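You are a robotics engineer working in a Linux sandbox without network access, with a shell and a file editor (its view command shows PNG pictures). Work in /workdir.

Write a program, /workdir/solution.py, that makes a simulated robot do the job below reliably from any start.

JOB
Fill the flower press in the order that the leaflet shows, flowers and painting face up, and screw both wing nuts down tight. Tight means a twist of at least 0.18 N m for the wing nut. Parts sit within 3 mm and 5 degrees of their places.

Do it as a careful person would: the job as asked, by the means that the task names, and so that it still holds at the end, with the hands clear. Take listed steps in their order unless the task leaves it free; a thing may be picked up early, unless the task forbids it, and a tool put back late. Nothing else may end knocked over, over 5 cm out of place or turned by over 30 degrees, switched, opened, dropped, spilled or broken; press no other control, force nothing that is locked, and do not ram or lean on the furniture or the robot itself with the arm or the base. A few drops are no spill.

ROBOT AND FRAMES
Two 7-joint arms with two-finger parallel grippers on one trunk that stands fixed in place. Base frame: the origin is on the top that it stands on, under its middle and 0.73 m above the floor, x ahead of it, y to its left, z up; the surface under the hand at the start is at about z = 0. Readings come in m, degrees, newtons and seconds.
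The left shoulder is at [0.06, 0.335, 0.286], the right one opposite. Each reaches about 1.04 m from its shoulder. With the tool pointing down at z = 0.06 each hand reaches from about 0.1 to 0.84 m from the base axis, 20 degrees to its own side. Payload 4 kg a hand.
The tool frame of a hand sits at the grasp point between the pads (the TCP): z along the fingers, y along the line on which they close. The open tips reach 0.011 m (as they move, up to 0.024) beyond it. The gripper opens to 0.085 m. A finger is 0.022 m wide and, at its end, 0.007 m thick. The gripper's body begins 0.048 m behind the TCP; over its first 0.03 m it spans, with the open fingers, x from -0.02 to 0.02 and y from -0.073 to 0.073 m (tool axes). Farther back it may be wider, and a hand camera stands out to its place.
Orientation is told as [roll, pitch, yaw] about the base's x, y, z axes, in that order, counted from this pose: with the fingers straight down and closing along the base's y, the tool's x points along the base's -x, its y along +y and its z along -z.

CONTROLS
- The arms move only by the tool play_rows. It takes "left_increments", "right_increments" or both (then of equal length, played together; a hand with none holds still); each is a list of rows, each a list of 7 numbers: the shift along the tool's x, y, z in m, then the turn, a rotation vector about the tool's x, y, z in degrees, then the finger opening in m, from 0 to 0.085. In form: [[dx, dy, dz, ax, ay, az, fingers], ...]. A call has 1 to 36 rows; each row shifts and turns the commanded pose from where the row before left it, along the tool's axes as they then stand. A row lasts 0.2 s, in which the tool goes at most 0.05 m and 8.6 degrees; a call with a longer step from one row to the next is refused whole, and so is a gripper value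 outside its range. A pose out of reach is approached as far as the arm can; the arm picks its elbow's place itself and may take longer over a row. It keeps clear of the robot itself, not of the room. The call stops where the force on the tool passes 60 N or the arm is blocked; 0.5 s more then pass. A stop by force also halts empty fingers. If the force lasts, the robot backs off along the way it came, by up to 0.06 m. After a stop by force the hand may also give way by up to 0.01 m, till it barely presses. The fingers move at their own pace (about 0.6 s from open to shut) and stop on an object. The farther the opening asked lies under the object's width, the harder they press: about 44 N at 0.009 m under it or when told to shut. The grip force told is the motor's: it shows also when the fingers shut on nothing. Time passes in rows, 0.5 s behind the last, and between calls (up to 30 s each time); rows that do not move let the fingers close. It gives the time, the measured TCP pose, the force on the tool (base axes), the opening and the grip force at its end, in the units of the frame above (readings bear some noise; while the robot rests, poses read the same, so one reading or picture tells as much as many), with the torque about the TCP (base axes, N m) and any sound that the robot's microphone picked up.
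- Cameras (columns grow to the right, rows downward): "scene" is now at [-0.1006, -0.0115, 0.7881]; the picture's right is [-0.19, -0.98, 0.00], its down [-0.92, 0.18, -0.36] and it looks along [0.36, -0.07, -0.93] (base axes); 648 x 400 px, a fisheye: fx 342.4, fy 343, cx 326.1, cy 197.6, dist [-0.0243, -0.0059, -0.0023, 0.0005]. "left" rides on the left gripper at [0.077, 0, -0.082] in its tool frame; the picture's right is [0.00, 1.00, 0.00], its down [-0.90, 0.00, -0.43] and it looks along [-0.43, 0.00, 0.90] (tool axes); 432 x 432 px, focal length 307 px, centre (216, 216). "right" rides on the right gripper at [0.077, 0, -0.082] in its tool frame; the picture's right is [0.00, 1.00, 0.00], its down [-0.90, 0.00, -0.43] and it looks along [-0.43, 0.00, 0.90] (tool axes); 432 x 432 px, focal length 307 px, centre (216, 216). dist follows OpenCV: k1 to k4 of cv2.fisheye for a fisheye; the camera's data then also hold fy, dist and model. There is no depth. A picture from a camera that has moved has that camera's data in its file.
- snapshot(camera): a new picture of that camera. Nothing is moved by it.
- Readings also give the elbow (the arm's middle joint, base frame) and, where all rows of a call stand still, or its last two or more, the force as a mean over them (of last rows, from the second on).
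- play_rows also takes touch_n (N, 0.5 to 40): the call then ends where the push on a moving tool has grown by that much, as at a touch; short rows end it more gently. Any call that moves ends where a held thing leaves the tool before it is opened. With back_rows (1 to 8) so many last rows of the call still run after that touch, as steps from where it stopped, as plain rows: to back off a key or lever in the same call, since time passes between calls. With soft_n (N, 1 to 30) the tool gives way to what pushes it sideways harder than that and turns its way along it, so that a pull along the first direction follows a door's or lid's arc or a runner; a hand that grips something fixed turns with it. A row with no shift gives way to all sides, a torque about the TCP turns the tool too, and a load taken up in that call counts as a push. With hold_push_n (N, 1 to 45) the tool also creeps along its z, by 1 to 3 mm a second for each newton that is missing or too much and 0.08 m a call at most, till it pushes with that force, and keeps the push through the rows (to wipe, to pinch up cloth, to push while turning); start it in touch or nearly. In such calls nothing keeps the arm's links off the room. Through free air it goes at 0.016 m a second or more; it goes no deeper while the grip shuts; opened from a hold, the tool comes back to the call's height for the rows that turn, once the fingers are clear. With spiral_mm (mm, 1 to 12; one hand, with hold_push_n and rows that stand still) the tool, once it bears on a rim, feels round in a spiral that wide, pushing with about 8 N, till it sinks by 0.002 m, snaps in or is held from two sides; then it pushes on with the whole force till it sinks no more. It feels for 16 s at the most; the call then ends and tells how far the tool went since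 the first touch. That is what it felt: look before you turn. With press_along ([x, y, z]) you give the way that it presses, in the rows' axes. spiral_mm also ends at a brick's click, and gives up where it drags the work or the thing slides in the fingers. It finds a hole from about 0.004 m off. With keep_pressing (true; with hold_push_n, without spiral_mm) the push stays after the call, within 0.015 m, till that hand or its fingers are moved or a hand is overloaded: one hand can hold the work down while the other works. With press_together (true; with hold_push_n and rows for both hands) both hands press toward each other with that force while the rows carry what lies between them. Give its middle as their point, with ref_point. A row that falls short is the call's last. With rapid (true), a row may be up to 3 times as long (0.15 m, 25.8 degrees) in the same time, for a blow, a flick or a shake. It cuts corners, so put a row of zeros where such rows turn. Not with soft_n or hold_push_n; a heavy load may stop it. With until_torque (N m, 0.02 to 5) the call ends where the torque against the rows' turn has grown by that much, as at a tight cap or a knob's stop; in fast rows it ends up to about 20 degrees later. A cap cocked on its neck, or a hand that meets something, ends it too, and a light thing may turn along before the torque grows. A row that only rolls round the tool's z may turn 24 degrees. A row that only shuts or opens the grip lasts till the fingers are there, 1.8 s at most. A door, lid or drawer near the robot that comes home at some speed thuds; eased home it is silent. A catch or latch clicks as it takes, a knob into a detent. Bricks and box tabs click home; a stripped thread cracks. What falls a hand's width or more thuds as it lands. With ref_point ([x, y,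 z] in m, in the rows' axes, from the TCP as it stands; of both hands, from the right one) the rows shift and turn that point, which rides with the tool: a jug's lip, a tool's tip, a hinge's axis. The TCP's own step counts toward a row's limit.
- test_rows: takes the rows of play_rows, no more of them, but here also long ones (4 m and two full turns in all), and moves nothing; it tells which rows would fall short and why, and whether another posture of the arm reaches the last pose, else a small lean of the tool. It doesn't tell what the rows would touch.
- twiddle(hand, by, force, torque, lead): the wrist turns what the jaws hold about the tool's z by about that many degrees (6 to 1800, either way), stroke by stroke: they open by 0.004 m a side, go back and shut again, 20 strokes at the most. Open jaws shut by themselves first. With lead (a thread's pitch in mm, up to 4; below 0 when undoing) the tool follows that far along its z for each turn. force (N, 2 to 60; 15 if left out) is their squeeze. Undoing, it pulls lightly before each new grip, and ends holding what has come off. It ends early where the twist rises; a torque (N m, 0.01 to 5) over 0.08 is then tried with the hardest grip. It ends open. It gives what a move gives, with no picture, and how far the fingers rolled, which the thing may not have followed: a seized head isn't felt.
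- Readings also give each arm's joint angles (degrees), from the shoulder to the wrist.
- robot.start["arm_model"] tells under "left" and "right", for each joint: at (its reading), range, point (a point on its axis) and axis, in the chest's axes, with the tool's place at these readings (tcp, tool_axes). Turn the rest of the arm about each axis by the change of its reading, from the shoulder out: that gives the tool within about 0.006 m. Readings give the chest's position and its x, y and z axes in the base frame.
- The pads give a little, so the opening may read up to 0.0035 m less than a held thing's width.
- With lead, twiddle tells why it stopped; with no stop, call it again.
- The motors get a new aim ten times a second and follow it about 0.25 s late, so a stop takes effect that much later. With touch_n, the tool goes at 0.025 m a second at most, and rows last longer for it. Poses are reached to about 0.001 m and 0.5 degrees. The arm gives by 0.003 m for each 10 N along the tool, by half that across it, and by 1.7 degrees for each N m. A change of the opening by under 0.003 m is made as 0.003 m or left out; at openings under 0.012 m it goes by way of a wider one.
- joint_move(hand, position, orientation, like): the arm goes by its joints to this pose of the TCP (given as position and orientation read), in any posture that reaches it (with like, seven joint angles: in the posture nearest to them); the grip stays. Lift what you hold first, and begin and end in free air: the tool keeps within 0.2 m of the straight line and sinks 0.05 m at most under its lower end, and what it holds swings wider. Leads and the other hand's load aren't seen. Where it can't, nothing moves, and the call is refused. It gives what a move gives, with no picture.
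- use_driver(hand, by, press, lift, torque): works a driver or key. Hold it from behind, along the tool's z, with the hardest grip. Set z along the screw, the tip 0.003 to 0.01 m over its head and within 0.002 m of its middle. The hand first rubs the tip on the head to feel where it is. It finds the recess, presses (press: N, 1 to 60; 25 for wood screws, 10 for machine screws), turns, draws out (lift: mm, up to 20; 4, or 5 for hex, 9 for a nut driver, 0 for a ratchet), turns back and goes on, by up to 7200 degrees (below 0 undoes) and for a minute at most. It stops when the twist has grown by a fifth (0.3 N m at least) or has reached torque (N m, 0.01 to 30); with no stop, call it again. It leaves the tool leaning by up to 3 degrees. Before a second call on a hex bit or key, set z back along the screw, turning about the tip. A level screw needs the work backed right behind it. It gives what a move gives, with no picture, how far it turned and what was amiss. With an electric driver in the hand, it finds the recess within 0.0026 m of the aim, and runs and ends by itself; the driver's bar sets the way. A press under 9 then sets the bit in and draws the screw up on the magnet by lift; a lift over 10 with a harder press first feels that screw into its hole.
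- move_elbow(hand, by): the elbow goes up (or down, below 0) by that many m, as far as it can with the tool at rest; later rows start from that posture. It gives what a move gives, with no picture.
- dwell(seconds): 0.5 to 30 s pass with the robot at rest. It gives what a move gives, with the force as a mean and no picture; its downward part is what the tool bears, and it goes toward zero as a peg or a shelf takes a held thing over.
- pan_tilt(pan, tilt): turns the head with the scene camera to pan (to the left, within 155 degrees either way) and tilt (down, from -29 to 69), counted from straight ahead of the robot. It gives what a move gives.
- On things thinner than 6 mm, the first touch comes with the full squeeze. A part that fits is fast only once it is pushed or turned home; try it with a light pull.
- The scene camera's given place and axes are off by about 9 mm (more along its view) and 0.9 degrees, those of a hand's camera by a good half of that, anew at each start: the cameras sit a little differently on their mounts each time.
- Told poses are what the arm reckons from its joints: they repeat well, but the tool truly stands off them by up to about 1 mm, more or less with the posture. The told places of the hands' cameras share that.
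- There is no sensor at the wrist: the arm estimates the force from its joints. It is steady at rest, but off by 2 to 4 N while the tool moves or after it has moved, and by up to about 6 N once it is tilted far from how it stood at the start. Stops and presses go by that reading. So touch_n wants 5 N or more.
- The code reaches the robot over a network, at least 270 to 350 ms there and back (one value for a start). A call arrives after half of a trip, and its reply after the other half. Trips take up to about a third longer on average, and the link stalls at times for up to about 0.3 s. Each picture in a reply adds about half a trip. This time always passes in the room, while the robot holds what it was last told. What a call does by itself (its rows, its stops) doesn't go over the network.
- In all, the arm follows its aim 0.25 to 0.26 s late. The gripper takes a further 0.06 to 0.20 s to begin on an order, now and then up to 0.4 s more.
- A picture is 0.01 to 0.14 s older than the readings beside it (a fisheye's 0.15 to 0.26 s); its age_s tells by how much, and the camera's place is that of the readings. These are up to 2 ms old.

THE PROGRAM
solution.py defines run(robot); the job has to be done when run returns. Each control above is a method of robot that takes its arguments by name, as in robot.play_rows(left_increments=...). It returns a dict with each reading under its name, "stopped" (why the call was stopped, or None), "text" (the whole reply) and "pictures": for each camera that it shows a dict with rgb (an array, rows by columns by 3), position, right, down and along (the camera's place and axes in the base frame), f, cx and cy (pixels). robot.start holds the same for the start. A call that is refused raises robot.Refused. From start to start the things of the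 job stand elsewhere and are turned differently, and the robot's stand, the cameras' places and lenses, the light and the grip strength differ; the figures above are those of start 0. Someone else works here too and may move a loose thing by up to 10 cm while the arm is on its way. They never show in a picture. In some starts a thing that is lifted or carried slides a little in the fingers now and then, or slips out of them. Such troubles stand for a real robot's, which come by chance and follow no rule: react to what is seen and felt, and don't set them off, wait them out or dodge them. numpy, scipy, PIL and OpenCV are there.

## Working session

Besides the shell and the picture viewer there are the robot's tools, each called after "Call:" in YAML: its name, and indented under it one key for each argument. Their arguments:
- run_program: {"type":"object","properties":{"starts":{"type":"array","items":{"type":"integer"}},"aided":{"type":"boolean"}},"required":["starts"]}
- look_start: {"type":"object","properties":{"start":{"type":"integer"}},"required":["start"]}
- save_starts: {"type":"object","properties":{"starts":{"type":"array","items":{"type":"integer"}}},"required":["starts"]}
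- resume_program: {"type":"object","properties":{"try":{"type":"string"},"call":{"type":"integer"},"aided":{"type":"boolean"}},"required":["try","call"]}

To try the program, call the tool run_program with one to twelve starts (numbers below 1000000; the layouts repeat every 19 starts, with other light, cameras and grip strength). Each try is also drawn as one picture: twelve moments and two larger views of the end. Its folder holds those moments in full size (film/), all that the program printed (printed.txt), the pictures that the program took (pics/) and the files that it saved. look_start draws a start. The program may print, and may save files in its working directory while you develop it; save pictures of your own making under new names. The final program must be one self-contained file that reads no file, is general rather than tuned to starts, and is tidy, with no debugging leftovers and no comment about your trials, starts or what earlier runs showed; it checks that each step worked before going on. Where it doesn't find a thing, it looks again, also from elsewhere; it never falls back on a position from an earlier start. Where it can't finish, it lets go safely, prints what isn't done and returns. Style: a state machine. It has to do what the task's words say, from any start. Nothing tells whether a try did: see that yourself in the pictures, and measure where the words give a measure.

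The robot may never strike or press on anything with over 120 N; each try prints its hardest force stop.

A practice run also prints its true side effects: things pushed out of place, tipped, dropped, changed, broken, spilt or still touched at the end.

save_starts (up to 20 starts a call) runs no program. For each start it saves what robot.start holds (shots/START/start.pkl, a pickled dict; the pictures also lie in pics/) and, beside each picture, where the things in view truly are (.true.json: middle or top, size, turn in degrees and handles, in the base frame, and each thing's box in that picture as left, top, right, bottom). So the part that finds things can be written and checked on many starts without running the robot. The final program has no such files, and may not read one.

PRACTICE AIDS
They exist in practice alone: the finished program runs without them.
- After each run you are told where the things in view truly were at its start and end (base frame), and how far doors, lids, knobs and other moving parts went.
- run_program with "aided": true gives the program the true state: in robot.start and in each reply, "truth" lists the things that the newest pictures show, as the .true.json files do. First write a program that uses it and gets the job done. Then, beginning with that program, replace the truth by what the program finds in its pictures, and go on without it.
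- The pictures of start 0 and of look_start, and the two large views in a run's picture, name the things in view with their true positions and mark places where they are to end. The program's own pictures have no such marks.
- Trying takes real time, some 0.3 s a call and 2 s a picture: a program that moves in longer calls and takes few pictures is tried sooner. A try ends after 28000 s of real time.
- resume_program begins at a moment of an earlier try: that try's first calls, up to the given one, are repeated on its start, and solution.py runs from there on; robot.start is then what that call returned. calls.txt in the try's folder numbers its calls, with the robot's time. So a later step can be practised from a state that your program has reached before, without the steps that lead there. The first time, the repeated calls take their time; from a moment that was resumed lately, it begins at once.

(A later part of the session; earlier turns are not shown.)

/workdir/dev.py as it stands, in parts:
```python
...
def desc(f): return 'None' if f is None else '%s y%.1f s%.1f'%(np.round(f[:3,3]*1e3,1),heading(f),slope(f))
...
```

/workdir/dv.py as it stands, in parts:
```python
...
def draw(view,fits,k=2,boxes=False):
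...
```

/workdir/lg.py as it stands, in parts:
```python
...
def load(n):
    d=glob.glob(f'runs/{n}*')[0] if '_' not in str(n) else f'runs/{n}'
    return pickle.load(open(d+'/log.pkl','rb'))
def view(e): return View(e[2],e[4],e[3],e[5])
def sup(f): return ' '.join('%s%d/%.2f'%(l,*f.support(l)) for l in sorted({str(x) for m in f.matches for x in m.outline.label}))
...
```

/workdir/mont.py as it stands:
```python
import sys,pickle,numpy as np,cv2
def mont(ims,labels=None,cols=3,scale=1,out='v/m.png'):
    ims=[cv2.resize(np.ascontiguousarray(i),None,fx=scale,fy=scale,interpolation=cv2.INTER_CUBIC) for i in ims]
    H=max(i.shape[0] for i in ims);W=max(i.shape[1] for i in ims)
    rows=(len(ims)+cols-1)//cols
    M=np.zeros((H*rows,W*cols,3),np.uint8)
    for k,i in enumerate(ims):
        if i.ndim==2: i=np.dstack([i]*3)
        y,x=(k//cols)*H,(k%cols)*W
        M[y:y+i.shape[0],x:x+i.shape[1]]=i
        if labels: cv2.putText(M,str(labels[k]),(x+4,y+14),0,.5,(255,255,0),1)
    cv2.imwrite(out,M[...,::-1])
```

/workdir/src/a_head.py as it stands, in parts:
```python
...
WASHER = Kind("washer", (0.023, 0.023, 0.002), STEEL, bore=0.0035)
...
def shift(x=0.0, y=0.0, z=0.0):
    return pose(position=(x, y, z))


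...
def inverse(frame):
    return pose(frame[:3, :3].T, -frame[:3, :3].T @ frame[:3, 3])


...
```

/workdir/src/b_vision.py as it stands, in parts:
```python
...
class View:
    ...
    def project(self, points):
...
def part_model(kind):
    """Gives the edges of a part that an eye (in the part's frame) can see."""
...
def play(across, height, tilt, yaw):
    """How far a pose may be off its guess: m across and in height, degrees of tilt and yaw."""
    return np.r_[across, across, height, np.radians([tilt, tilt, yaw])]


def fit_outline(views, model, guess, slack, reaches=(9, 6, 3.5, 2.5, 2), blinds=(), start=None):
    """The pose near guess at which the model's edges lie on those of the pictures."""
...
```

```bash
cd /workdir; cat src/b_vision.py src/c_calib.py src/c_leaflet.py
```

```text
# ---------------------------------------------------------------- pictures

def log_colour(rgb):
    logs = np.log(np.maximum(rgb, 0) + 4.0)
    green = logs[..., 1]
    return np.stack([logs[..., 0] - green, logs[..., 2] - green, green], -1)


class View:
    """A picture, the camera that took it and what is known to stand in its way."""

    def __init__(self, picture, mount=np.zeros(7), opening=None, table=None):
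        self.image = np.asarray(picture["rgb"], np.float32)
        axes = np.stack([picture["right"], picture["down"], picture["along"]], 1)
        self.told = pose(Rotation.from_matrix(axes).as_matrix(), picture["position"])
        self.told_focal = np.array([picture["f"], picture.get("fy", picture["f"])])
        self.centre = np.array([picture["cx"], picture["cy"]])
        self.fisheye = picture.get("dist")
        self.remount(mount)
        self.tool = self.told @ inverse(CAMERA_IN_TOOL)
        self.blinds = [] if opening is None else finger_boxes(self.tool, opening)
        self.table = self.table_colour() if table is None else table

    def remount(self, mount):
        """Corrects the told camera: shift, rotation vector and change of focal length."""
        self.camera = nudged(self.told, mount)
        self.eye = self.camera[:3, 3]
        self.focal = self.told_focal * (1 + mount[6])

    def moved_to(self, tool, opening):
        """What a hand's camera would have in view from there."""
        view = copy.copy(self)
        view.camera = tool @ inverse(self.tool) @ self.camera
        view.eye, view.tool, view.blinds = view.camera[:3, 3], tool, finger_boxes(tool, opening)
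        return view

    def table_colour(self):
        colours = log_colour(self.image[::3, ::3]).reshape(-1, 3)
        green = (colours[:, 0] < -0.06) & (colours[:, 1] < 0.05) & (colours[:, 2] > 4.0)
        return np.median(colours[green] if green.any() else colours, 0)

    def project(self, points):
        local = (points - self.eye) @ self.camera[:3, :3]
        across, depth = local[..., :2], np.maximum(local[..., 2:], 1e-4)
        if self.fisheye is None:
            return self.centre + self.focal * across / depth
        angle = np.arctan2(np.linalg.norm(across, axis=-1, keepdims=True), depth)
        angle = angle * (1 + sum(k * angle ** (2 * i + 2) for i, k in enumerate(self.fisheye)))
        return self.centre + self.focal * angle * unit(across)

    def sample(self, pixels):
        flat = np.clip(pixels, -9, 9999).astype(np.float32).reshape(pixels.shape[0], -1, 2)
        colours = cv2.remap(self.image, flat, None, cv2.INTER_CUBIC, borderMode=cv2.BORDER_REPLICATE)
        return colours.reshape(*pixels.shape[:-1], 3)

    def colours(self, points):
        """Tint and log brightness at these points, against the table's."""
        return log_colour(self.sample(self.project(points))) - self.table

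    def sees(self, points, blinds=(), border=3):
        pixels = self.project(points)
        limit = np.array(self.image.shape[1::-1]) - 1 - border
        seen = ((pixels > border) & (pixels < limit)).all(-1)
        for box in (*self.blinds, *blinds):
            seen[seen] = ~box.hides(points[seen], self.eye)
        return seen


def likeness(colours, tint, spread=0.11):
    """1 where the colours have this tint, falling to 0 away from it."""
    off = (colours[..., :2] - tint) / [spread, 1.3 * spread]
    return 1 / (1 + (off ** 2).sum(-1) ** 3)


# ---------------------------------------------------------------- outlines

FACE_EDGE, WOOD_EDGE, METAL_EDGE, RIM_EDGE = range(4)


@dataclass
class Outline:
    """Points on a part's edges, in its frame. The points of one edge share a label."""
    point: np.ndarray
    tangent: np.ndarray
    outward: np.ndarray
    style: np.ndarray
    label: np.ndarray

    @staticmethod
    def of(point, tangent, outward, style, label):
        spread = lambda value: np.broadcast_to(np.asarray(value, float), point.shape)
        return Outline(point, spread(tangent), spread(outward),
                       np.full(len(point), style), np.full(len(point), label, "U8"))

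    @staticmethod
    def join(outlines):
        return Outline(*map(np.concatenate, zip(*(vars(each).values() for each in outlines))))

    def only(self, chosen):
        return Outline(*(values[chosen] for values in vars(self).values()))


def sign_of(number):
    return "-" if number < 0 else "+"


def line_edge(start, end, spacing, outward, style, label, eye=None, radius=0.0):
    """A straight edge; with a radius, the silhouette of a rod round it."""
    start, end = np.asarray(start, float), np.asarray(end, float)
    points = np.linspace(start, end, max(2, int(np.linalg.norm(end - start) / spacing) + 1))
    if radius:
        normal = unit(np.cross(end - start, eye - start))
        outward = normal * np.sign(normal @ outward)
        points = points + radius * outward
    return Outline.of(points, unit(end - start), outward, style, label)


def circle_edge(centre, radius, style, label, hole=False, angles=np.arange(0, 360, 15)):
    angles = np.radians(angles)
    radial = np.stack([np.cos(angles), np.sin(angles), 0 * angles], 1)
    return Outline.of(centre + radius * radial, np.cross(UP, radial), -radial if hole else radial,
                      style, label)


def slab_outline(kind, eye):
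    """The rim of a sheet's face, or the silhouette of a board."""
    half, rounding = np.array([*kind.size[:2], 0]) / 2, kind.rounding
    edges = []
    for axis, sign in itertools.product((0, 1), (-1, 1)):
        outward, along = sign * np.eye(3)[axis], np.eye(3)[1 - axis]
        middle = outward * (half[axis] - rounding) - UP * rounding
        if kind.rounding and eye @ outward > half[axis]:
            middle[2] = rounding + kind.feet - kind.size[2]
        reach = along * (half[1 - axis] - 0.004)
        edges.append(line_edge(middle - reach, middle + reach, 0.003, outward,
                               WOOD_EDGE if kind.rounding else FACE_EDGE,
                               ("end", "side")[axis] + sign_of(sign), eye, rounding))
    return edges


def bolt_outline(x, bottom, eye):
    """The silhouette of the bolt at x on the base, from the height bottom up."""
    label, shoulder = "bolt" + sign_of(x), BOLT_LENGTH - BOLT_CHAMFER
    away = np.array([x - eye[0], -eye[1], 0.0])
    edges = [line_edge((x, 0, bottom), (x, 0, shoulder - 0.0005), 0.0015, side * np.cross(UP, away),
                       METAL_EDGE, label, eye, BOLT_RADIUS) for side in (-1, 1)]
    angles = np.arange(-75, 76, 15)
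    steep = np.linalg.norm(away) * np.cos(np.radians(angles)) < eye[2] - BOLT_LENGTH
    angles = angles + np.degrees(np.arctan2(away[1], away[0]))
    return edges + [
        circle_edge((x, 0, shoulder), BOLT_RADIUS, METAL_EDGE, label, angles=angles[steep]),
        circle_edge((x, 0, BOLT_LENGTH), BOLT_RADIUS - BOLT_CHAMFER, METAL_EDGE, label,
                    angles=angles[~steep])]


def bolt_boxes(base):
    reach = BOLT_RADIUS + 0.0008
    return [Box(base, (x - reach, -reach, 0), (x + reach, reach, BOLT_LENGTH + 0.0008))
            for x in BOLTS]


def press_model(stack=0.0, bare=BOLTS):
    """The base's silhouette and its bare bolts, under a stack of this height."""
    blinds = bolt_boxes(np.eye(4)) + [slab(shift(x, 0, BOLT_LENGTH + 0.01), (0.034, 0.034, 0.022))
                                      for x in BOLTS if x not in bare]
    if stack:
        blinds.append(slab(shift(z=stack), (*PAD.size[:2], stack), 0.0015))
    if stack > 0.035:
        blinds.append(slab(shift(z=stack), TOP.size, 0.0015))

    def model(eye):
        outline = Outline.join(slab_outline(BASE, eye))
        outline = outline.only(~np.any([box.hides(outline.point, eye) for box in blinds], 0))
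        return Outline.join([outline] + [edge for x in bare for edge in bolt_outline(x, stack + 0.004, eye)])
    return model


def board_outline(eye):
    """The rim of the top board on the press, but for the edges that have the stack behind them."""
    return Outline.join([edge for edge in slab_outline(TOP, eye) if (eye - edge.point[0]) @ edge.outward[0] < 0])


def part_model(kind):
    """Gives the edges of a part that an eye (in the part's frame) can see."""
    def ring(eye):
        angles = np.arange(0, 360, 10)
        outline = Outline.join([circle_edge((0, 0, 0), kind.size[0] / 2, FACE_EDGE, "rim", angles=angles),
                                circle_edge((0, 0, 0), kind.bore, FACE_EDGE, "bore", hole=True)])
        wings = [Box(side, low, high) for side in (turn(90), turn(270)) if kind is NUT
                 for low, high in (((0.0055, -0.002, -0.001), (0.0165, 0.002, 0.004)),
                                   ((0.008, -0.002, 0.004), (0.0165, 0.002, 0.01)))]
        return outline.only(~np.any([box.hides(outline.point, eye) for box in wings], 0)) if wings else outline

    def layer(eye):
        return Outline.join(slab_outline(kind, eye) + [
            circle_edge((x, 0, 0), kind.bore, FACE_EDGE, "hole" + sign_of(x), hole=True) for x in BOLTS])

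    return {BASE: press_model(), WASHER: ring, NUT: ring}.get(kind, layer)


# ---------------------------------------------------------------- fitting outlines

@dataclass
class Match:
    """Where the points of an outline were found in a view."""
    view: View
    outline: Outline
    pixel: np.ndarray
    normal: np.ndarray
    found: np.ndarray

    def misses(self, frame):
        """Pixels between each projected point and the edge found for it."""
        projected = self.view.project(apply(frame, self.outline.point))
        return ((projected - self.pixel) * self.normal).sum(1)


def match_edges(view, model, frame, reach, blinds=()):
    """Searches across each visible edge point, reach pixels to either side."""
    outline = model(apply(inverse(frame), view.eye))
    outline = outline.only(view.sees(apply(frame, outline.point), blinds, border=4))
    if not len(outline.point):
        return None
    pixel = view.project(apply(frame, outline.point))
    along = unit(view.project(apply(frame, outline.point + 1e-4 * outline.tangent)) - pixel)
    normal = along[:, ::-1] * [1, -1]
    outward = view.project(apply(frame, outline.point + 1e-4 * outline.outward)) - pixel
    normal *= np.sign((outward * normal).sum(1, keepdims=True))

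    offsets = np.arange(-reach - 1, reach + 1.01, 0.5)
    profile = view.sample(pixel[:, None, None] + offsets[:, None, None] * normal[:, None, None]
                          + np.array([[-0.8], [0.0], [0.8]]) * along[:, None, None]).mean(2)
    change = np.linalg.norm(profile[:, 2:] - profile[:, :-2], axis=2)
    redness = 250 * (profile[..., 0] - profile[..., 1]) / (profile[..., 0] + profile[..., 1] + 30)
    wooden = outline.style == WOOD_EDGE
    change[wooden] = (redness[:, :-2] - redness[:, 2:])[wooden]

    middle = change[:, 1:-1]
    peaks = ((middle >= change[:, :-2]) & (middle > change[:, 2:])
             & (middle > np.maximum(4.0, 0.4 * middle.max(1, keepdims=True))))
    best = (peaks * middle * np.exp(-0.5 * (offsets[2:-2] / reach) ** 2)).argmax(1)
    if reach < 4:
        # Of edges close together, a face ends at the innermost and metal at the outermost.
        best = np.where(outline.style == FACE_EDGE, peaks.argmax(1), best)
        best = np.where(outline.style == METAL_EDGE,
                        peaks.shape[1] - 1 - peaks[:, ::-1].argmax(1), best)
    before, at, after = (change[np.arange(len(best)), best + i] for i in range(3))
    offset = offsets[best + 2] + np.clip(
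        0.25 * (before - after) / np.minimum(before - 2 * at + after, -1e-6), -0.5, 0.5)
    return Match(view, outline, pixel + offset[:, None] * normal, normal, peaks.any(1))


@dataclass
class Fit:
    frame: np.ndarray
    matches: list

    def hits(self, match):
        return match.found & (abs(match.misses(self.frame)) < 0.9)

    def support(self, label=""):
        """How many points of these edges are in view, and the share of them that was found."""
        hits = [hit for match in self.matches
                for hit in self.hits(match)[np.char.startswith(match.outline.label, label)]]
        return len(hits), (np.mean(hits) if hits else 0.0)

    def shows(self, label, points=8, share=0.5):
        count, found = self.support(label)
        return count >= points and found >= share


def play(across, height, tilt, yaw):
    """How far a pose may be off its guess: m across and in height, degrees of tilt and yaw."""
    return np.r_[across, across, height, np.radians([tilt, tilt, yaw])]


def fit_outline(views, model, guess, slack, reaches=(9, 6, 3.5, 2.5, 2), blinds=(), start=None):
    """The pose near guess at which the model's edges lie on those of the pictures."""
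    frame, matches = guess if start is None else start, []
    for reach in reaches:
        matches = [match for view in views
                   if (match := match_edges(view, model, frame, reach, blinds))]
        if not matches:
            break
        found = np.concatenate([match.found for match in matches])
        misses = lambda at: np.concatenate([match.misses(at) for match in matches])[found]
        slopes = np.stack([misses(nudged(frame, 1e-5 * axis)) - misses(frame)
                           for axis in np.eye(6)], 1) / 1e-5
        scale = 0.25 * reach
        for _ in range(4):
            miss = misses(frame)
            weighted = slopes.T / (1 + (miss / scale) ** 2) / (2 * scale) ** 2
            pull = weighted @ miss + step_between(guess, frame) / slack ** 2
            frame = nudged(frame, -np.linalg.solve(weighted @ slopes + np.diag(slack ** -2.0), pull))
    return Fit(frame, matches)

# ---------------------------------------------------------------- calibrating a hand camera

MOUNT_SLACK = np.r_[[0.005] * 3, np.radians([0.8] * 3), 0.003]


def adjust_mount(mount, frames, sightings):
    """The camera mount at which all sightings of some level sheets agree.

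    A sighting is (index into frames, Match, which of its points count).
    Gives the mount, the sheets' frames and the median miss in pixels.
    """
    def placed(values):
        return [nudged(frame, [x, y, z, 0, 0, yaw])
                for frame, (x, y, z, yaw) in zip(frames, values[7:].reshape(-1, 4))]

    def misses(values):
        sheets, parts = placed(values), []
        for index, match, counted in sightings:
            match.view.remount(values[:7])
            parts.append(match.misses(sheets[index])[counted])
        return np.concatenate(parts)

    slack = np.r_[MOUNT_SLACK, np.tile([0.02, 0.02, 0.0002, 0.1], len(frames))]
    values = np.r_[mount, np.zeros(4 * len(frames))]
    for scale in (4.0, 1.0, 0.35):
        def residuals(values):
            miss = misses(values) / scale
            return np.r_[0.3 * np.sign(miss) * np.sqrt(np.log1p(miss ** 2)), values / slack]
        values = least_squares(residuals, values, x_scale=slack, max_nfev=10).x
    return values[:7], placed(values), np.median(np.abs(misses(values)))


def calibrate(views, blinds):
    """Finds a hand camera's mount from views of the sheets that lie on their rest.

    Gives the mount and the sheets as (kind, frame), or None if the views don't agree.
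    """
    # The sheets seem to lie as much too high as the camera stands lower than it is told.
    floors = REST_HEIGHT + np.array([0, 0.011, -0.011, 0.022, -0.02])
    spotted = [(view, kind, levelled(fit.frame)) for view, kind in itertools.product(views, SHEETS)
               for fit in spot_parts(view, kind, blinds, list(floors))]
    kinds, frames, seen = [], [], []
    for view, kind, frame in spotted:
        if abs(frame[2, 3] - np.median([other[2, 3] for _, _, other in spotted])) > 0.008:
            continue
        known = [i for i, other in enumerate(frames) if kinds[i] is kind and apart(frame, other) < 0.035]
        if not known:
            kinds.append(kind)
            frames.append(frame)
        index = known[0] if known else len(frames) - 1
        seen.append((index, view, same_way(frame, frames[index])))
    if len({view for _, view, _ in seen}) < 4 or len(seen) < 8:
        return None
    mount = np.zeros(7)
    for _ in range(2):
        fits = [(index, fit_outline([view], part_model(kinds[index]), guess, play(0.003, 0.003, 0.4, 1),
                                    (4, 2.5, 2), blinds)) for index, view, guess in seen]
        sightings = [(index, match, fit.hits(match)) for index, fit in fits for match in fit.matches
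                     if fit.shows("", share=0.8)]
        if len(sightings) < 8:
            return None
        resting = [at_height(frame, REST_HEIGHT + kind.size[2]) for kind, frame in zip(kinds, frames)]
        mount, frames, miss = adjust_mount(mount, resting, sightings)
        for view in views:
            view.remount(mount)
        seen = [(index, view, frames[index]) for index, view, _ in seen]
    return (mount, list(zip(kinds, frames))) if miss < 0.4 else None


# ---------------------------------------------------------------- the leaflet

PAPER = (0.27, 0.04)
LEAFLET_WIDTH, LEAFLET_LENGTH, LEAFLET_SLOPE = 0.42, 0.304, 60.5


def find_leaflet(view):
    """The frame of the leaflet's face, or None: in the middle of its foot, x up the page."""
    points = grid(np.arange(0.35, 0.68, 0.003), np.arange(-0.7, 0.7, 0.003))
    paper = (likeness(view.colours(points), PAPER) > 0.5) & view.sees(points)
    feet = []
    for contour in cv2.findContours(paper.astype(np.uint8), cv2.RETR_EXTERNAL, cv2.CHAIN_APPROX_SIMPLE)[0]:
        columns, rows = cv2.approxPolyDP(cv2.convexHull(contour), 3, True)[:, 0].T
        corners = points[rows, columns]
        for first, second in zip(corners, np.roll(corners, 1, 0)):
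            along, middle = (second - first) * np.sign(second[1] - first[1]), (first + second) / 2
            if abs(np.linalg.norm(along) - LEAFLET_WIDTH) < 0.035 and middle[0] < 0.65:
                yaw = np.degrees(np.arctan2(-along[0], along[1]))
                feet.append(shift(*middle) @ turn(yaw, -LEAFLET_SLOPE))
    feet = [foot for foot in feet if abs(heading(foot)) < 35]
    if not feet:
        return None
    foot = min(feet, key=lambda frame: abs(frame[1, 3]))
    corners = grid([0, LEAFLET_LENGTH], [-LEAFLET_WIDTH / 2, LEAFLET_WIDTH / 2]).reshape(4, 3)[[0, 1, 3, 2]]
    outline = Outline.join([line_edge(first, second, 0.006, first + second - 2 * corners.mean(0), RIM_EDGE, "rim")
                            for first, second in zip(corners, np.roll(corners, 1, 0))])
    fit = fit_outline([view], lambda eye: outline, foot, play(0.006, 0.002, 1.5, 1.5), (4, 3, 2))
    return fit.frame


def read_order(view, leaflet):
    """The layers in the leaflet's order, or None where its panels can't be made out.

    Panel 1 shows the base; each later one shows the next layer hovering over the press.
    """
    layers = [*BLOTTERS, PAD, PAD, PAD, PAD]
    shares = np.zeros((len(layers), len(layers)))
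    for step in range(len(layers)):
        row, column = divmod(step + 1, 5)
        middle = leaflet @ shift(0.234 - 0.085 * row, 0.163 - 0.0815 * column) @ turn(-10)
        points = apply(middle, grid(np.linspace(-0.009, 0.009, 10), np.linspace(-0.028, 0.028, 24)))
        colours = view.colours(points)
        shares[step] = [likeness(colours, kind.tint).mean() for kind in layers]
    steps, chosen = linear_sum_assignment(-shares)
    if shares[steps, chosen].min() < 0.15:
        return None
    return [layers[index] for index in chosen] + [TOP]
```

```bash
cd /workdir; cat dev.py; cat rs.py; cat rs_tail.py; cat lg.py; cat nt.sh nn.sh rp.sh; ls runs | tail -30
```

```text
# ---- development tail
import pickle,time,traceback
np.set_printoptions(precision=2,suppress=True,linewidth=200)
LOG=[]; STATE=['']; LAST={}
def desc(f): return 'None' if f is None else '%s y%.1f s%.1f'%(np.round(f[:3,3]*1e3,1),heading(f),slope(f))
def sup(f): return ' '.join('%s%d/%.2f'%(l,*f.support(l)) for l in sorted({str(x) for m in f.matches for x in m.outline.label}))
_look=Arm.look
def look(self):
    v=_look(self); LOG.append((STATE[0],self.name,dict(rgb=v.image.astype(np.uint8),right=v.told[:3,0],down=v.told[:3,1],along=v.told[:3,2],position=v.told[:3,3],f=v.told_focal[0],cx=v.centre[0],cy=v.centre[1]),self.reading('grip_width'),self.mount.copy(),self.table,snap(JOB[0]))); return v
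Arm.look=look
_roll=Arm.roll
def roll(self,a,p):
    t=_roll(self,a,p); LAST.setdefault('rolls',[]).append((round(a),t)); return t
Arm.roll=roll
_fo=fit_outline
def fit_outline(*a,**k):
    LAST['fit']=f=_fo(*a,**k); return f
JOB=[None]
def snap(j):
    g=j.grip; t=j.turning
    return dict(leaflet=j.leaflet,press=j.press,stack=j.stack,layers=[k.name for k in j.layers],steps=[k.name for k in j.steps],part=j.part,grip=g and (g.arm.name,g.hold.copy(),g.target),places={k.name:v for k,v in j.places.items()},
      arms=[(a.mount,a.table,a.opening,a.holding,a.parked,a.aim) for a in j.arms],turning=t and (t.arm.name,t.end,t.span,t.stroke,t.way_out,t.tight),extra={k:(copy.deepcopy(v) if k!='bare' else {q.name:list(w) for q,w in v.items()}) for k,v in vars(j).items() if k in EXTRA},trouble=type(j.trouble).__name__)
EXTRA=('bare','troubles','on_bolt','strokes','idle_torques','origin','lost_at','failed_takes','home')
def wrap(name):
    f=getattr(Job,name)
    def g(self,*a):
        STATE[0]=name; n0=len(LOG); LAST['rolls']=[]
        STATES.append((name,NCALL[0],snap(self)))
        try: return f(self,*a)
        except Exception as e:
            NOTES.append('!!! %s: %r'%(name,e))
            if not isinstance(e,Trouble): NOTES.append('!!! '+traceback.format_exc()[-400:].replace('\n',' | '))
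            raise
        finally:
            t=max(x.reply['time'] for x in self.arms); s=''
            try:
              if name=='plan': s='%s %s %s pitch %.0f cost %.1f'%(self.kind.name,desc(self.part),self.grip.arm.name,slope(self.grip.hold),self.grip.cost)
              if name=='approach': s=desc(self.part)
              if name=='take': s='w %.4f f %.1f hold %s'%(self.grip.arm.reading('grip_width'),self.grip.arm.reading('finger_force'),desc(self.grip.hold))
              if name in('carry','carry_ring'): s='%s hold %s'%(desc(self.press),desc(self.grip.hold))
              if name in('line_up','thread','set_nut'): s='hold %s %s'%(desc(self.grip.hold),sup(LAST['fit']))
              if name=='set_nut': s='dz %.1f '%((self.part[2,3]-self.press[2,3]-NUT_SEAT)*1e3)+s
              if name=='plan_slide': s='%s -> %s %s pitch %.0f'%(desc(self.press),desc(self.slide[-1]),self.grip.arm.name,slope(self.grip.hold))
              if name=='plan_turning': s='%s span %d j7 %.0f'%(self.turning.arm.name,self.turning.span,self.turning.arm.reading('joint angles')[6])
              if name=='steady_press': o=self.other(self.turning.arm); s='%s'%np.round(o.coordinates(o.aim,o.twist(o.aim)),2) if self.turning.way_out else 'NO STOP'
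              if name=='inspect_nut': s='%s gap %.1f'%(desc(self.press),self.gap*1e3)
              if name in("survey_press","slide_press","check_room"): s=desc(self.press)
              if name in('tighten','run_down'): s='idle %.2f %s w%.4f'%(np.mean(self.idle_torques),' '.join('%d:%.2f'%r for r in LAST['rolls']).replace('0.','.'),self.turning.arm.reading('grip_width'))
              if name=='check_place': s=sup(LAST['fit'])
            except Exception as e: s='?'+repr(e)
            NOTES.append('%.0f c%d %s [%d:%d] %s'%(t,NCALL[0],name,n0,len(LOG),s))
    g.__name__=name; setattr(Job,name,g)
T00=time.time();CALLS=[];NOTES=[];STATES=[];NCALL=[0]
for n in 'read_leaflet calibrate_cameras find_press find_part plan approach take carry carry_ring line_up thread lay_down check_place set_nut check_room plan_slide slide_press plan_turning inspect_nut steady_press pinch_wings run_down tighten end_stroke leave_nut survey_press put_back go_on recover finish'.split():
    if hasattr(Job,n): wrap(n)
class Counted:
    def __init__(s,r): s.r=r
    def __getattr__(s,n):
        a=getattr(s.r,n)
        if callable(a) and n!='Refused':
            def f(*x,**k):
                NCALL[0]+=1
                if NCALL[0]>1500 or time.time()-T00>3000: raise SystemExit
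                r=a(*x,**k)
                if n!='snapshot': CALLS.append('#%d %s %s %s\n%s'%(NCALL[0],STATE[0],n,{q:(len(v) if 'increments' in q else v) for q,v in k.items()},r['text']))
                return r
            return f
        return a
RESUME=None
def restore(j,name,e):
    K={k.name:k for k in (*SHEETS,TOP,BASE,BLOCK,*RINGS)}
    j.leaflet,j.press,j.part=e['leaflet'],e['press'],e['part']; j.layers=[K[n] for n in e['layers']]
    j.steps=[K[n] for n in e['steps']]; j.places={K[n]:v for n,v in e['places'].items()}
    for a,s in zip(j.arms,e['arms']):
        a.mount,a.table,a.opening,a.holding,a.parked,_=s; a.look()
    if e['grip']: j.grip=Grip(j.arms[e['grip'][0]=='right'],e['grip'][1],e['grip'][2],0)
    for k,v in e['extra'].items(): setattr(j,k,{K[n]:w for n,w in v.items()} if k=='bare' else v)
    if e.get('turning') and 'trouble' in e: j.turning=Turning(j.arms[e['turning'][0]=='right'],*e['turning'][1:])
    j.trouble={'Lost':Lost(),'Slipped':Lost(),'PressMoved':PressMoved()}.get(e.get('trouble'),Trouble())
    j.read_leaflet=getattr(j,name)
def before(j): pass
def after(j): pass
def run(robot):
    c=Counted(robot)
    if RESUME:
        NCALL[0]=RESUME[1]; c.start=c.dwell(seconds=.5)
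    JOB[0]=j=Job(c)
    if RESUME: restore(j,RESUME[0],RESUME[2])
    try: before(j); j.run(); after(j)
    finally:
        pickle.dump((LOG,STATES),open('log.pkl','wb')); open('replies.txt','w').write('\n'.join(CALLS)); open('notes.txt','w').write('\n'.join(NOTES)+'\n')
# usage: rs.py RUN CALL STATE [tails]  -> builds solution.py that resumes there
import sys,pickle,os,base64
L,S=pickle.load(open(f'runs/{sys.argv[1]}/log.pkl','rb'))
st=[s for s in S if s[1]==int(sys.argv[2])]
pick=[s for s in st if s[0]==sys.argv[3]] or st
s=(sys.argv[3],)+pick[-1][1:]
open('rs_tail.py','w').write('\nimport base64\nRESUME=pickle.loads(base64.b64decode(%r))\n'%base64.b64encode(pickle.dumps(s)))
os.system('./build.sh dev.py rs_tail.py '+' '.join(sys.argv[4:]))
print([x[0] for x in st])

import base64
RESUME=pickle.loads(base64.b64decode(b'gASVkQoAAAAAAACMCW5leHRfc3RlcJRNLQF9lCiMB2xlYWZsZXSUjBZudW1weS5fY29yZS5tdWx0aWFycmF5lIwMX3JlY29uc3RydWN0lJOUjAVudW1weZSMB25kYXJyYXmUk5RLAIWUQwFilIeUUpQoSwFLBEsEhpRoBowFZHR5cGWUk5SMAmY4lImIh5RSlChLA4wBPJROTk5K/////0r/////SwB0lGKJQ4B+guEQcfDfP+Z3PS3l034/QfXvrrK667//l+s/tD3iP5aCTM8yGJG/Ej2T2dr+7z+7gSpI+XhOv3EKepSF9sk/MyKX+qW56z9kD044n5OOPz0CMHVb8d8/d7QvtRl5Zj8AAAAAAAAAAAAAAAAAAAAAAAAAAAAAAAAAAAAAAADwP5R0lGKMBXByZXNzlGgFaAhLAIWUaAqHlFKUKEsBSwRLBIaUaBKJQ4D8RAgaxnPtP+MRpyB1Btm/T7h0wYeu1r7Q8WUKo9XKP5F5Nh91Btk/5d7dGMZz7T9uhrqLhKwSv5YGeAMI0dE/mqLtlJM2AT+qkjVHAKIQP6NGof7//+8/0pntw/bKkD8AAAAAAAAAAAAAAAAAAAAAAAAAAAAAAAAAAAAAAADwP5R0lGKMBXN0YWNrlEc/o/fO2RaHK4wGbGF5ZXJzlF2UKIwNZGFpc3kgYmxvdHRlcpSMDmNvcnJ1Z2F0ZWQgcGFklIwMZmVybiBibG90dGVylGgijA1wYW5zeSBibG90dGVylGgijA1wb3BweSBibG90dGVylGgijAl0b3AgYm9hcmSUZYwFc3RlcHOUXZQojAZ3YXNoZXKUaCmMCHdpbmcgbnV0lGgqZYwEcGFydJRoBWgISwCFlGgKh5RSlChLAUsESwSGlGgSiUOAzuEtJQo0wL+h4wIWGb7vv7v44DXDYzM/5PZAYWM82z/f8dvFF77vPyyW/kkMNMC/jj8jCnhtUr+rZwYUrWHKP+F/Z2eb5FI/RfExNkDOIz9t6eyU/v/vPxoGDV7+5oY/AAAAAAAAAAAAAAAAAAAAAAAAAAAAAAAAAAAAAAAA8D+UdJRijARncmlwlIwFcmlnaHSUaAVoCEsAhZRoCoeUUpQoSwFLBEsEhpRoEolDgB6JBNuKs+8/m/PFVvRmdj9DE6Df327BPwB+6knTrV+/Psfqo2Dqcj/I3/JwvP/vv9jMXGoY5Ho/AECQOdLr8T6cad9G6G/BP7KYIOlUEHi/vkVa5Xyz77+4/tEd+N+GPwAAAAAAAAAAAAAAAAAAAAAAAAAAAAAAAAAAAAAAAPA/lHSUYmgFaAhLAIWUaAqHlFKUKEsBSwRLBIaUaBKJQ4AAAAAAAADwPwAAAAAAAAAAAAAAAAAAAAAAAAAAAAAAAAAAAAAAAAAAAAAAAAAA8D8AAAAAAAAAAAAAAAAAAAAAAAAAAAAAAAAAAAAAAAAAAAAAAAAAAPA/AAAAAAAAAAAAAAAAAAAAAAAAAAAAAAAAAAAAAAAAAAAAAAAAAADwP5R0lGKHlIwGcGxhY2VzlH2UKGghXZRoI12UaCRdlGglXZRoIl2UaA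VoCEsAhZRoCoeUUpQoSwFLBEsEhpRoEolDgNbcdpD7Z+0/J0fBK6892b8AAAAAAAAAAM1TU7+BXss/KEfBK6892T/X3HaQ+2ftPwAAAAAAAAAA18Yw6NNo0j8AAAAAAAAAAAAAAAAAAAAAAAAAAAAA8D97FK5H4XqUPwAAAAAAAAAAAAAAAAAAAAAAAAAAAAAAAAAAAAAAAPA/lHSUYmFoJl2UjApwcmVzcyBiYXNllF2UaAVoCEsAhZRoCoeUUpQoSwFLBEsEhpRoEolDgLZmlzJGce0/8K/XRCoS2b/ulHTx/otYv5jjBj0Wu8o/FMgohisS2T9tnyJ6SHHtP58KIlRLUxq/XnQC33fG0T+wr5QjxTpXP3KOUMo5NEC/Ioe+ov3/7z8i7GWesSyRPwAAAAAAAAAAAAAAAAAAAAAAAAAAAAAAAAAAAAAAAPA/lHSUYmGMCXBlZyBibG9ja5RdlChoBWgISwCFlGgKh5RSlChLAUsESwSGlGgSiUOAUpg3dy0M2z9o1y0weQDtvwAAAAAAAAAARno6ZOKc3D9o1y0weQDtP1KYN3ctDNs/AAAAAAAAAABQo8RRsMixvwAAAAAAAAAAAAAAAAAAAAAAAAAAAADwP7pJDAIrh4Y/AAAAAAAAAAAAAAAAAAAAAAAAAAAAAAAAAAAAAAAA8D+UdJRiaAVoCEsAhZRoCoeUUpQoSwFLBEsEhpRoEolDgPiAwrjWT7Y/oRUYtNPg778AAAAAAAAAAEjMhap4b94/oRUYtNPg7z/4gMK41k+2PwAAAAAAAAAAHsFnYObD2z8AAAAAAAAAAAAAAAAAAAAA////////7z+6SQwCK4eGPwAAAAAAAAAAAAAAAAAAAAAAAAAAAAAAAAAAAAAAAPA/lHSUYmVoKV2UKGhbaGFlaCpdlChoW2hhZXWMBGFybXOUXZQoKGgFaAhLAIWUaAqHlFKUKEsBSweFlGgSiUM4mYqNC5g4Qb9AJMrRudZvv9iASh/UmFy/ScUhTMPtdb/d24bBv1ZyvxAChGJNaVC/sW97ujQFWj+UdJRiaAVoCEsAhZRoCoeUUpQoSwFLA4WUaA+MAmY0lImIh5RSlChLA2gTTk5OSv////9K/////0sAdJRiiUMMAFvgvXAgfL7y+ZdAlHSUYkc/tcKPXCj1w4mIaAVoCEsAhZRoCoeUUpQoSwFLBEsEhpRoEolDgIhPbzoIea2//G46WWfy77/Y1gGTTIxcv9JvXwfOGdU/dMSSiWry77/I709JBXmtP3Azs1BNVho/XwfOGVHa4z8AAAAAAAAAAB/rJRBwmFw/ZI5Mzvz/779oImx4eqXQPwAAAAAAAAAAAAAAAAAAAAAAAAAAAAAAAAAAAAAAAPA/lHSUYnSUKGgFaAhLAIWUaAqHlFKUKEsBSweFlGgSiUM4P1gqd2FUez865ScWoThXPzUEeuMEcYs/W2Vs1FfNfj+YiybNBNlVvwMw/+Hz3IA/j98EcchuTj+UdJRiaAVoCEsAhZRoCoeUUpQoSwFLA4WUaHWJQwxQDFe+gLI6vrQhl0CUdJRiRz+x64UeuFHsiYloBWgISwCFlGgKh5RSlChLAUsESwSGlGgSiUOAgLwtT2QH7T/j7apokpnZP/I529v3ucA/znUbosiIyj/Dquv2mUjZPyzmxBf3U+2/i29coYgbsD+eQvXV5MrRP4BTZycgjcI/AyaTpfxWdr/+jUwAYqnvvxKNvcwxH8Q/AAAAAAAAAAAAAAAAAAAAAAAAAAAAAAAAAAAAAAAA8D+UdJRidJRljAd0dXJuaW5nlE6MBWV4dHJhlH2UKIwEYmFyZZR9lChoKV2UKEe/r752yLQ5WEc/r752yLQ5WGVoKl2UKEe/r752yLQ5WEc/r752yLQ5WGV1jAZvcmlnaW6UTowHbG9zdF9hdJROjAxmYWlsZWRfdGFrZXOUXZSMB29uX2JvbHSUTowMaWRsZV90b3JxdWVzlF2URz+0euFHrhR7YYwIdHJvdWJsZXOUSwB1jAd0cm91YmxllIwITm9uZVR5cGWUdYeULg=='))
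from dv import *
KINDS={k.name:k for k in (*SHEETS,TOP,BASE,BLOCK,WASHER,NUT)}
def load(n):
    d=glob.glob(f'runs/{n}*')[0] if '_' not in str(n) else f'runs/{n}'
    return pickle.load(open(d+'/log.pkl','rb'))
def view(e): return View(e[2],e[4],e[3],e[5])
def sup(f): return ' '.join('%s%d/%.2f'%(l,*f.support(l)) for l in sorted({str(x) for m in f.matches for x in m.outline.label}))
if __name__=='__main__':
    import sys
    L,S=load(sys.argv[1]); idx=eval('np.r_['+sys.argv[2]+']')
    mont([L[i][2]['rgb'] for i in idx],['%d %s'%(i,L[i][0]) for i in idx],int(sys.argv[3]) if len(sys.argv)>3 else 4,float(sys.argv[4]) if len(sys.argv)>4 else 1)
#!/bin/bash
# compact notes
grep -v "${2:-find_part\|approach\|lay_down}" /workdir/runs/$1/notes.txt | sed 's/bolt/b/g; s/side/s/g; s/end/e/g' | cut -c1-${3:-150}
#!/bin/bash
# nut notes, leaving out uneventful strokes
grep "set_nut\|slide\|plan_turning\|inspect_nut\|tighten\|!!!\|steady" runs/$1/notes.txt | sed 's/inspect_nut/I/; s/ s0.0//; s/nut bore/b/; s/Trouble//' | awk '{ if ($3=="I") { for(i=1;i<=NF;i++) if ($i ~ /^y/) y=substr($i,2)+0; d=y-py; if(d<0)d=-d; py=y; if (d<1.5 && (last=="I"||last=="tighten")) next }; if ($3=="tighten" && $0 !~ /-6:/) {last=$3; next}; last=$3; print }' | cut -c1-${2:-140}
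#!/bin/bash
# rp.sh RUN N : last N calls in short
python - "$@" <<'P'
import sys,re
t=open('runs/%s/replies.txt'%sys.argv[1]).read(); n=int(sys.argv[2]); end=int(sys.argv[3]) if len(sys.argv)>3 else 10**9
cs=[c for c in re.split(r'\n(?=#\d)',t) if int(c.split()[0][1:])<=end][-n:]
for c in cs:
    L=c.split('\n'); h=L[0]; side='left' if 'left' in h else 'right'
    keep=[l.split(':',1)[1] for l in L[1:] if re.match(side+r'_(position|orientation|joint|force|grip_width|finger)',l)]
    rest=[l[:260] for l in L[1:] if not re.match(r'(left|right)_|chest|head|time|(left|right) joints allow',l)]
    print(h[:110],*keep,*rest)
P
041_start6
042_start1
042_start10
042_start16
042_start2
043_start39
043_start41
043_start42
043_start43
043_start45
043_start52
043_start54
043_start56
044_start1
045_start42
045_start52
045_start57
045_start58
045_start60
045_start65
045_start67
045_start73
046_start52
046_start65
046_start66
046_start68
046_start69
046_start70
046_start72
046_start74
```

```bash
cd /workdir; grep -n "washer" -A14 runs/046_start66/notes.txt | cut -c1-170 | sed -n 1,70p; cat ed.py; cat dv.py | head -60
```

```text
96:601 c343 plan [104:104] washer [ 414.2 -438.2   23.1] y-0.0 s0.0 right pitch 8 cost 0.7
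97-608 c345 approach [104:105] [ 414.3 -437.8   23.2] y-0.0 s0.0
98-616 c350 take [105:106] w 0.0229 f 18.7 hold [-0.5 -0.1 13.6] y-90.1 s7.8
99-623 c355 carry_ring [106:108] [ 342.  -171.8   16.4] y90.6 s0.0 hold [ 0.   0.7 13.6] y-90.1 s7.7
100-626 c357 line_up [108:109] hold [ 0.1  0.4 13.7] y-90.1 s7.3 bore24/0.88 rim25/1.00
101-628 c359 thread [109:110] hold [ 0.2  0.3 13.7] y-90.0 s7.2 bore24/0.75 rim25/0.92
102-633 c362 lay_down [110:110] 
103-633 c363 check_place [110:111] rim36/1.00
104-633 c363 check_room [111:111] [ 342.  -171.8   16.4] y90.6 s0.0
105-640 c366 find_part [111:112] 
106:640 c367 plan [112:112] washer [413.5 -40.1  23.1] y-0.0 s0.0 right pitch 8 cost 0.6
107-649 c369 approach [112:113] [413.8 -40.3  28.4] y-0.0 s0.9
108-659 c374 take [113:114] w 0.0218 f 19.1 hold [ 0.3 -0.1 12.6] y-179.8 s7.9
109-664 c379 carry_ring [114:116] [ 341.6 -172.1   15.9] y90.7 s0.0 hold [ 1.3 -0.4 13.4] y-179.7 s4.1
110-669 c383 line_up [116:118] hold [ 0.6 -0.1 13.6] y-179.7 s2.5 bore24/0.58 rim21/0.57
111:!!! thread: Trouble("the washer has met a bolt's tip")
112-671 c385 thread [118:119] hold [ 0.6 -0.2 13.6] y-179.7 s2.4 bore24/0.54 rim21/0.76
113-673 c386 recover [119:119] 
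114-673 c386 go_on [119:119] 
115-678 c391 carry_ring [119:121] [ 341.6 -172.1   15.8] y90.7 s0.0 hold [-1.  -0.3 13.8] y-179.7 s0.7
116-681 c393 line_up [121:122] hold [-1.2 -0.3 13.9] y-179.7 s1.2 bore24/1.00 rim21/0.62
117:!!! thread: Trouble("the washer has met a bolt's tip")
118-683 c395 thread [122:123] hold [-1.4 -0.4 14. ] y-179.7 s1.7 bore24/0.92 rim21/0.43
119-685 c396 recover [123:123] 
120-685 c396 go_on [123:123] 
121-690 c401 carry_ring [123:125] [ 341.7 -171.9   16. ] y90.7 s0.0 hold [-2.2 -0.3 14. ] y-179.7 s3.7
122-693 c403 line_up [125:126] hold [-2.4 -0.3 14. ] y-179.7 s4.5 bore24/1.00 rim21/0.81
123:!!! thread: Trouble("the washer has met a bolt's tip")
124-695 c405 thread [126:127] hold [-2.9 -0.2 14.1] y-179.7 s5.3 bore24/1.00 rim21/0.81
125-697 c406 recover [127:127] 
126-697 c406 go_on [127:127] 
127-!!! carry_ring: Trouble("the bolt can't be looked at")
128-697 c406 carry_ring [127:127] [ 341.7 -171.9   16. ] y90.7 s0.0 hold [-2.9 -0.2 14.1] y-179.7 s5.3
129-698 c407 recover [127:127] 
130-698 c407 go_on [127:127] 
131-!!! carry_ring: Trouble("the bolt can't be looked at")
132-698 c407 carry_ring [127:127] [ 341.7 -171.9   16. ] y90.7 s0.0 hold [-2.9 -0.2 14.1] y-179.7 s5.3
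133-700 c408 recover [127:127] 
134-700 c408 go_on [127:127] 
135-!!! carry_ring: Trouble("the bolt can't be looked at")
136-700 c408 carry_ring [127:127] [ 341.7 -171.9   16. ] y90.7 s0.0 hold [-2.9 -0.2 14.1] y-179.7 s5.3
137-701 c409 recover [127:127] 
A,B,CA,C,CL,D,P,J=['/workdir/src/'+n+'.py' for n in 'a_head b_vision c_calib c_find c_leaflet d_arm e_plan f_job'.split()]
def sub(f,a,b,n=1):
    s=open(f).read(); assert s.count(a)>=1,(f,a); open(f,'w').write(s.replace(a,b,n))
def between(f,a,b,new):
    s=open(f).read(); i=s.index(a); j=s.index(b,i) if b else len(s); open(f,'w').write(s[:i]+new+s[j:])
import numpy as np,cv2,pickle,glob
exec(''.join(open(f).read() for f in sorted(glob.glob('/workdir/src/[a-z]_*.py'))))
from mont import mont
np.set_printoptions(precision=3,suppress=True,linewidth=200)
def draw(view,fits,k=2,boxes=False):
    im=cv2.resize(view.image,None,fx=k,fy=k,interpolation=cv2.INTER_CUBIC).clip(0,255).astype(np.uint8)
    if boxes:
        for b in view.blinds[1:]:
            c=b.corners(); 
            cv2.polylines(im,[cv2.convexHull(((view.project(c)+.5)*k).clip(-3000,3000).astype(np.int32))],True,(0,255,255),1)
    for f in fits:
        for m in f.matches:
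            if m.view is not view: continue
            for p,h in zip(view.project(apply(f.frame,m.outline.point)),f.hits(m)):
                u,v=((p+.5)*k).astype(int); im[max(v-1,0):v+1,max(u-1,0):u+1]=(0,255,0) if h else (255,0,0)
    return im
def desc(f): return '%s yaw %.1f slope %.1f sup %.2f'%(np.round(f.frame[:3,3]*1e3,1),heading(f.frame),slope(f.frame),f.support()[1])
```

```bash
cd /workdir; cat > t60.py <<'E'
from lg import *
L,S=load('046_start66')
ims=[]
for i in (111,112,113,114,116,118):
    v=view(L[i]); e=L[i][6]
    if i<=113:
        g=shift(.4135,-.0401,.0231)
    else: g=v.tool@inverse(e['grip'][1])
    fs=[fit_outline([v],part_model(WASHER),g,s,(5,3,2,2)) for s in (play(0.003,0.0004,.3,.3),play(.003,.006,10,.3))]
    print(i,L[i][0],[ (desc(f),sup(f)) for f in fs])
    c=v.project(g[:3,3][None])[0]
    for f in fs:
        k=5; im=draw(v,[f],k); x,y=(c*k).astype(int); im=cv2.copyMakeBorder(im,200,200,200,200,0); ims.append(im[y:y+400,x:x+400])
mont(ims,[str(i) for i in range(len(ims))],4,0.8)
E
python t60.py
```

```text
111 find_part [('[413.5 -40.1  23.2] yaw -0.0 slope 0.0 sup 1.00', 'bore24/1.00 rim36/1.00'), ('[413.1 -38.8  29. ] yaw 0.0 slope 3.3 sup 0.93', 'bore24/0.83 rim36/1.00')]
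112 approach [('[413.6 -40.   23.2] yaw -0.0 slope 0.0 sup 0.68', 'bore24/0.71 rim36/0.67'), ('[413.8 -40.3  28.4] yaw -0.0 slope 0.9 sup 0.85', 'bore24/0.62 rim36/1.00')]
113 take [('[414.1 -40.   23.2] yaw -0.0 slope 0.0 sup 0.85', 'bore24/0.88 rim36/0.83'), ('[413.5 -40.1  24.1] yaw -0.0 slope 1.7 sup 0.88', 'bore24/0.88 rim36/0.89')]
114 carry_ring [('[404.  -53.4 105. ] yaw 0.5 slope 0.1 sup 0.53', 'bore24/0.88 rim25/0.20'), ('[405.2 -53.2 103. ] yaw 0.5 slope 2.6 sup 0.79', 'bore24/0.67 rim23/0.91')]
116 line_up [('[ 340.8 -110.5   72.6] yaw 0.9 slope 0.3 sup 0.55', 'bore24/0.58 rim25/0.52'), ('[ 342.2 -110.4   70.9] yaw 0.9 slope 1.9 sup 0.81', 'bore24/0.75 rim24/0.88')]
118 thread [('[ 341.5 -110.1   72.3] yaw 0.8 slope 1.1 sup 0.64', 'bore24/0.54 rim21/0.76'), ('[ 342.6 -110.    71.8] yaw 0.9 slope 6.3 sup 0.80', 'bore24/0.75 rim21/0.86')]
```

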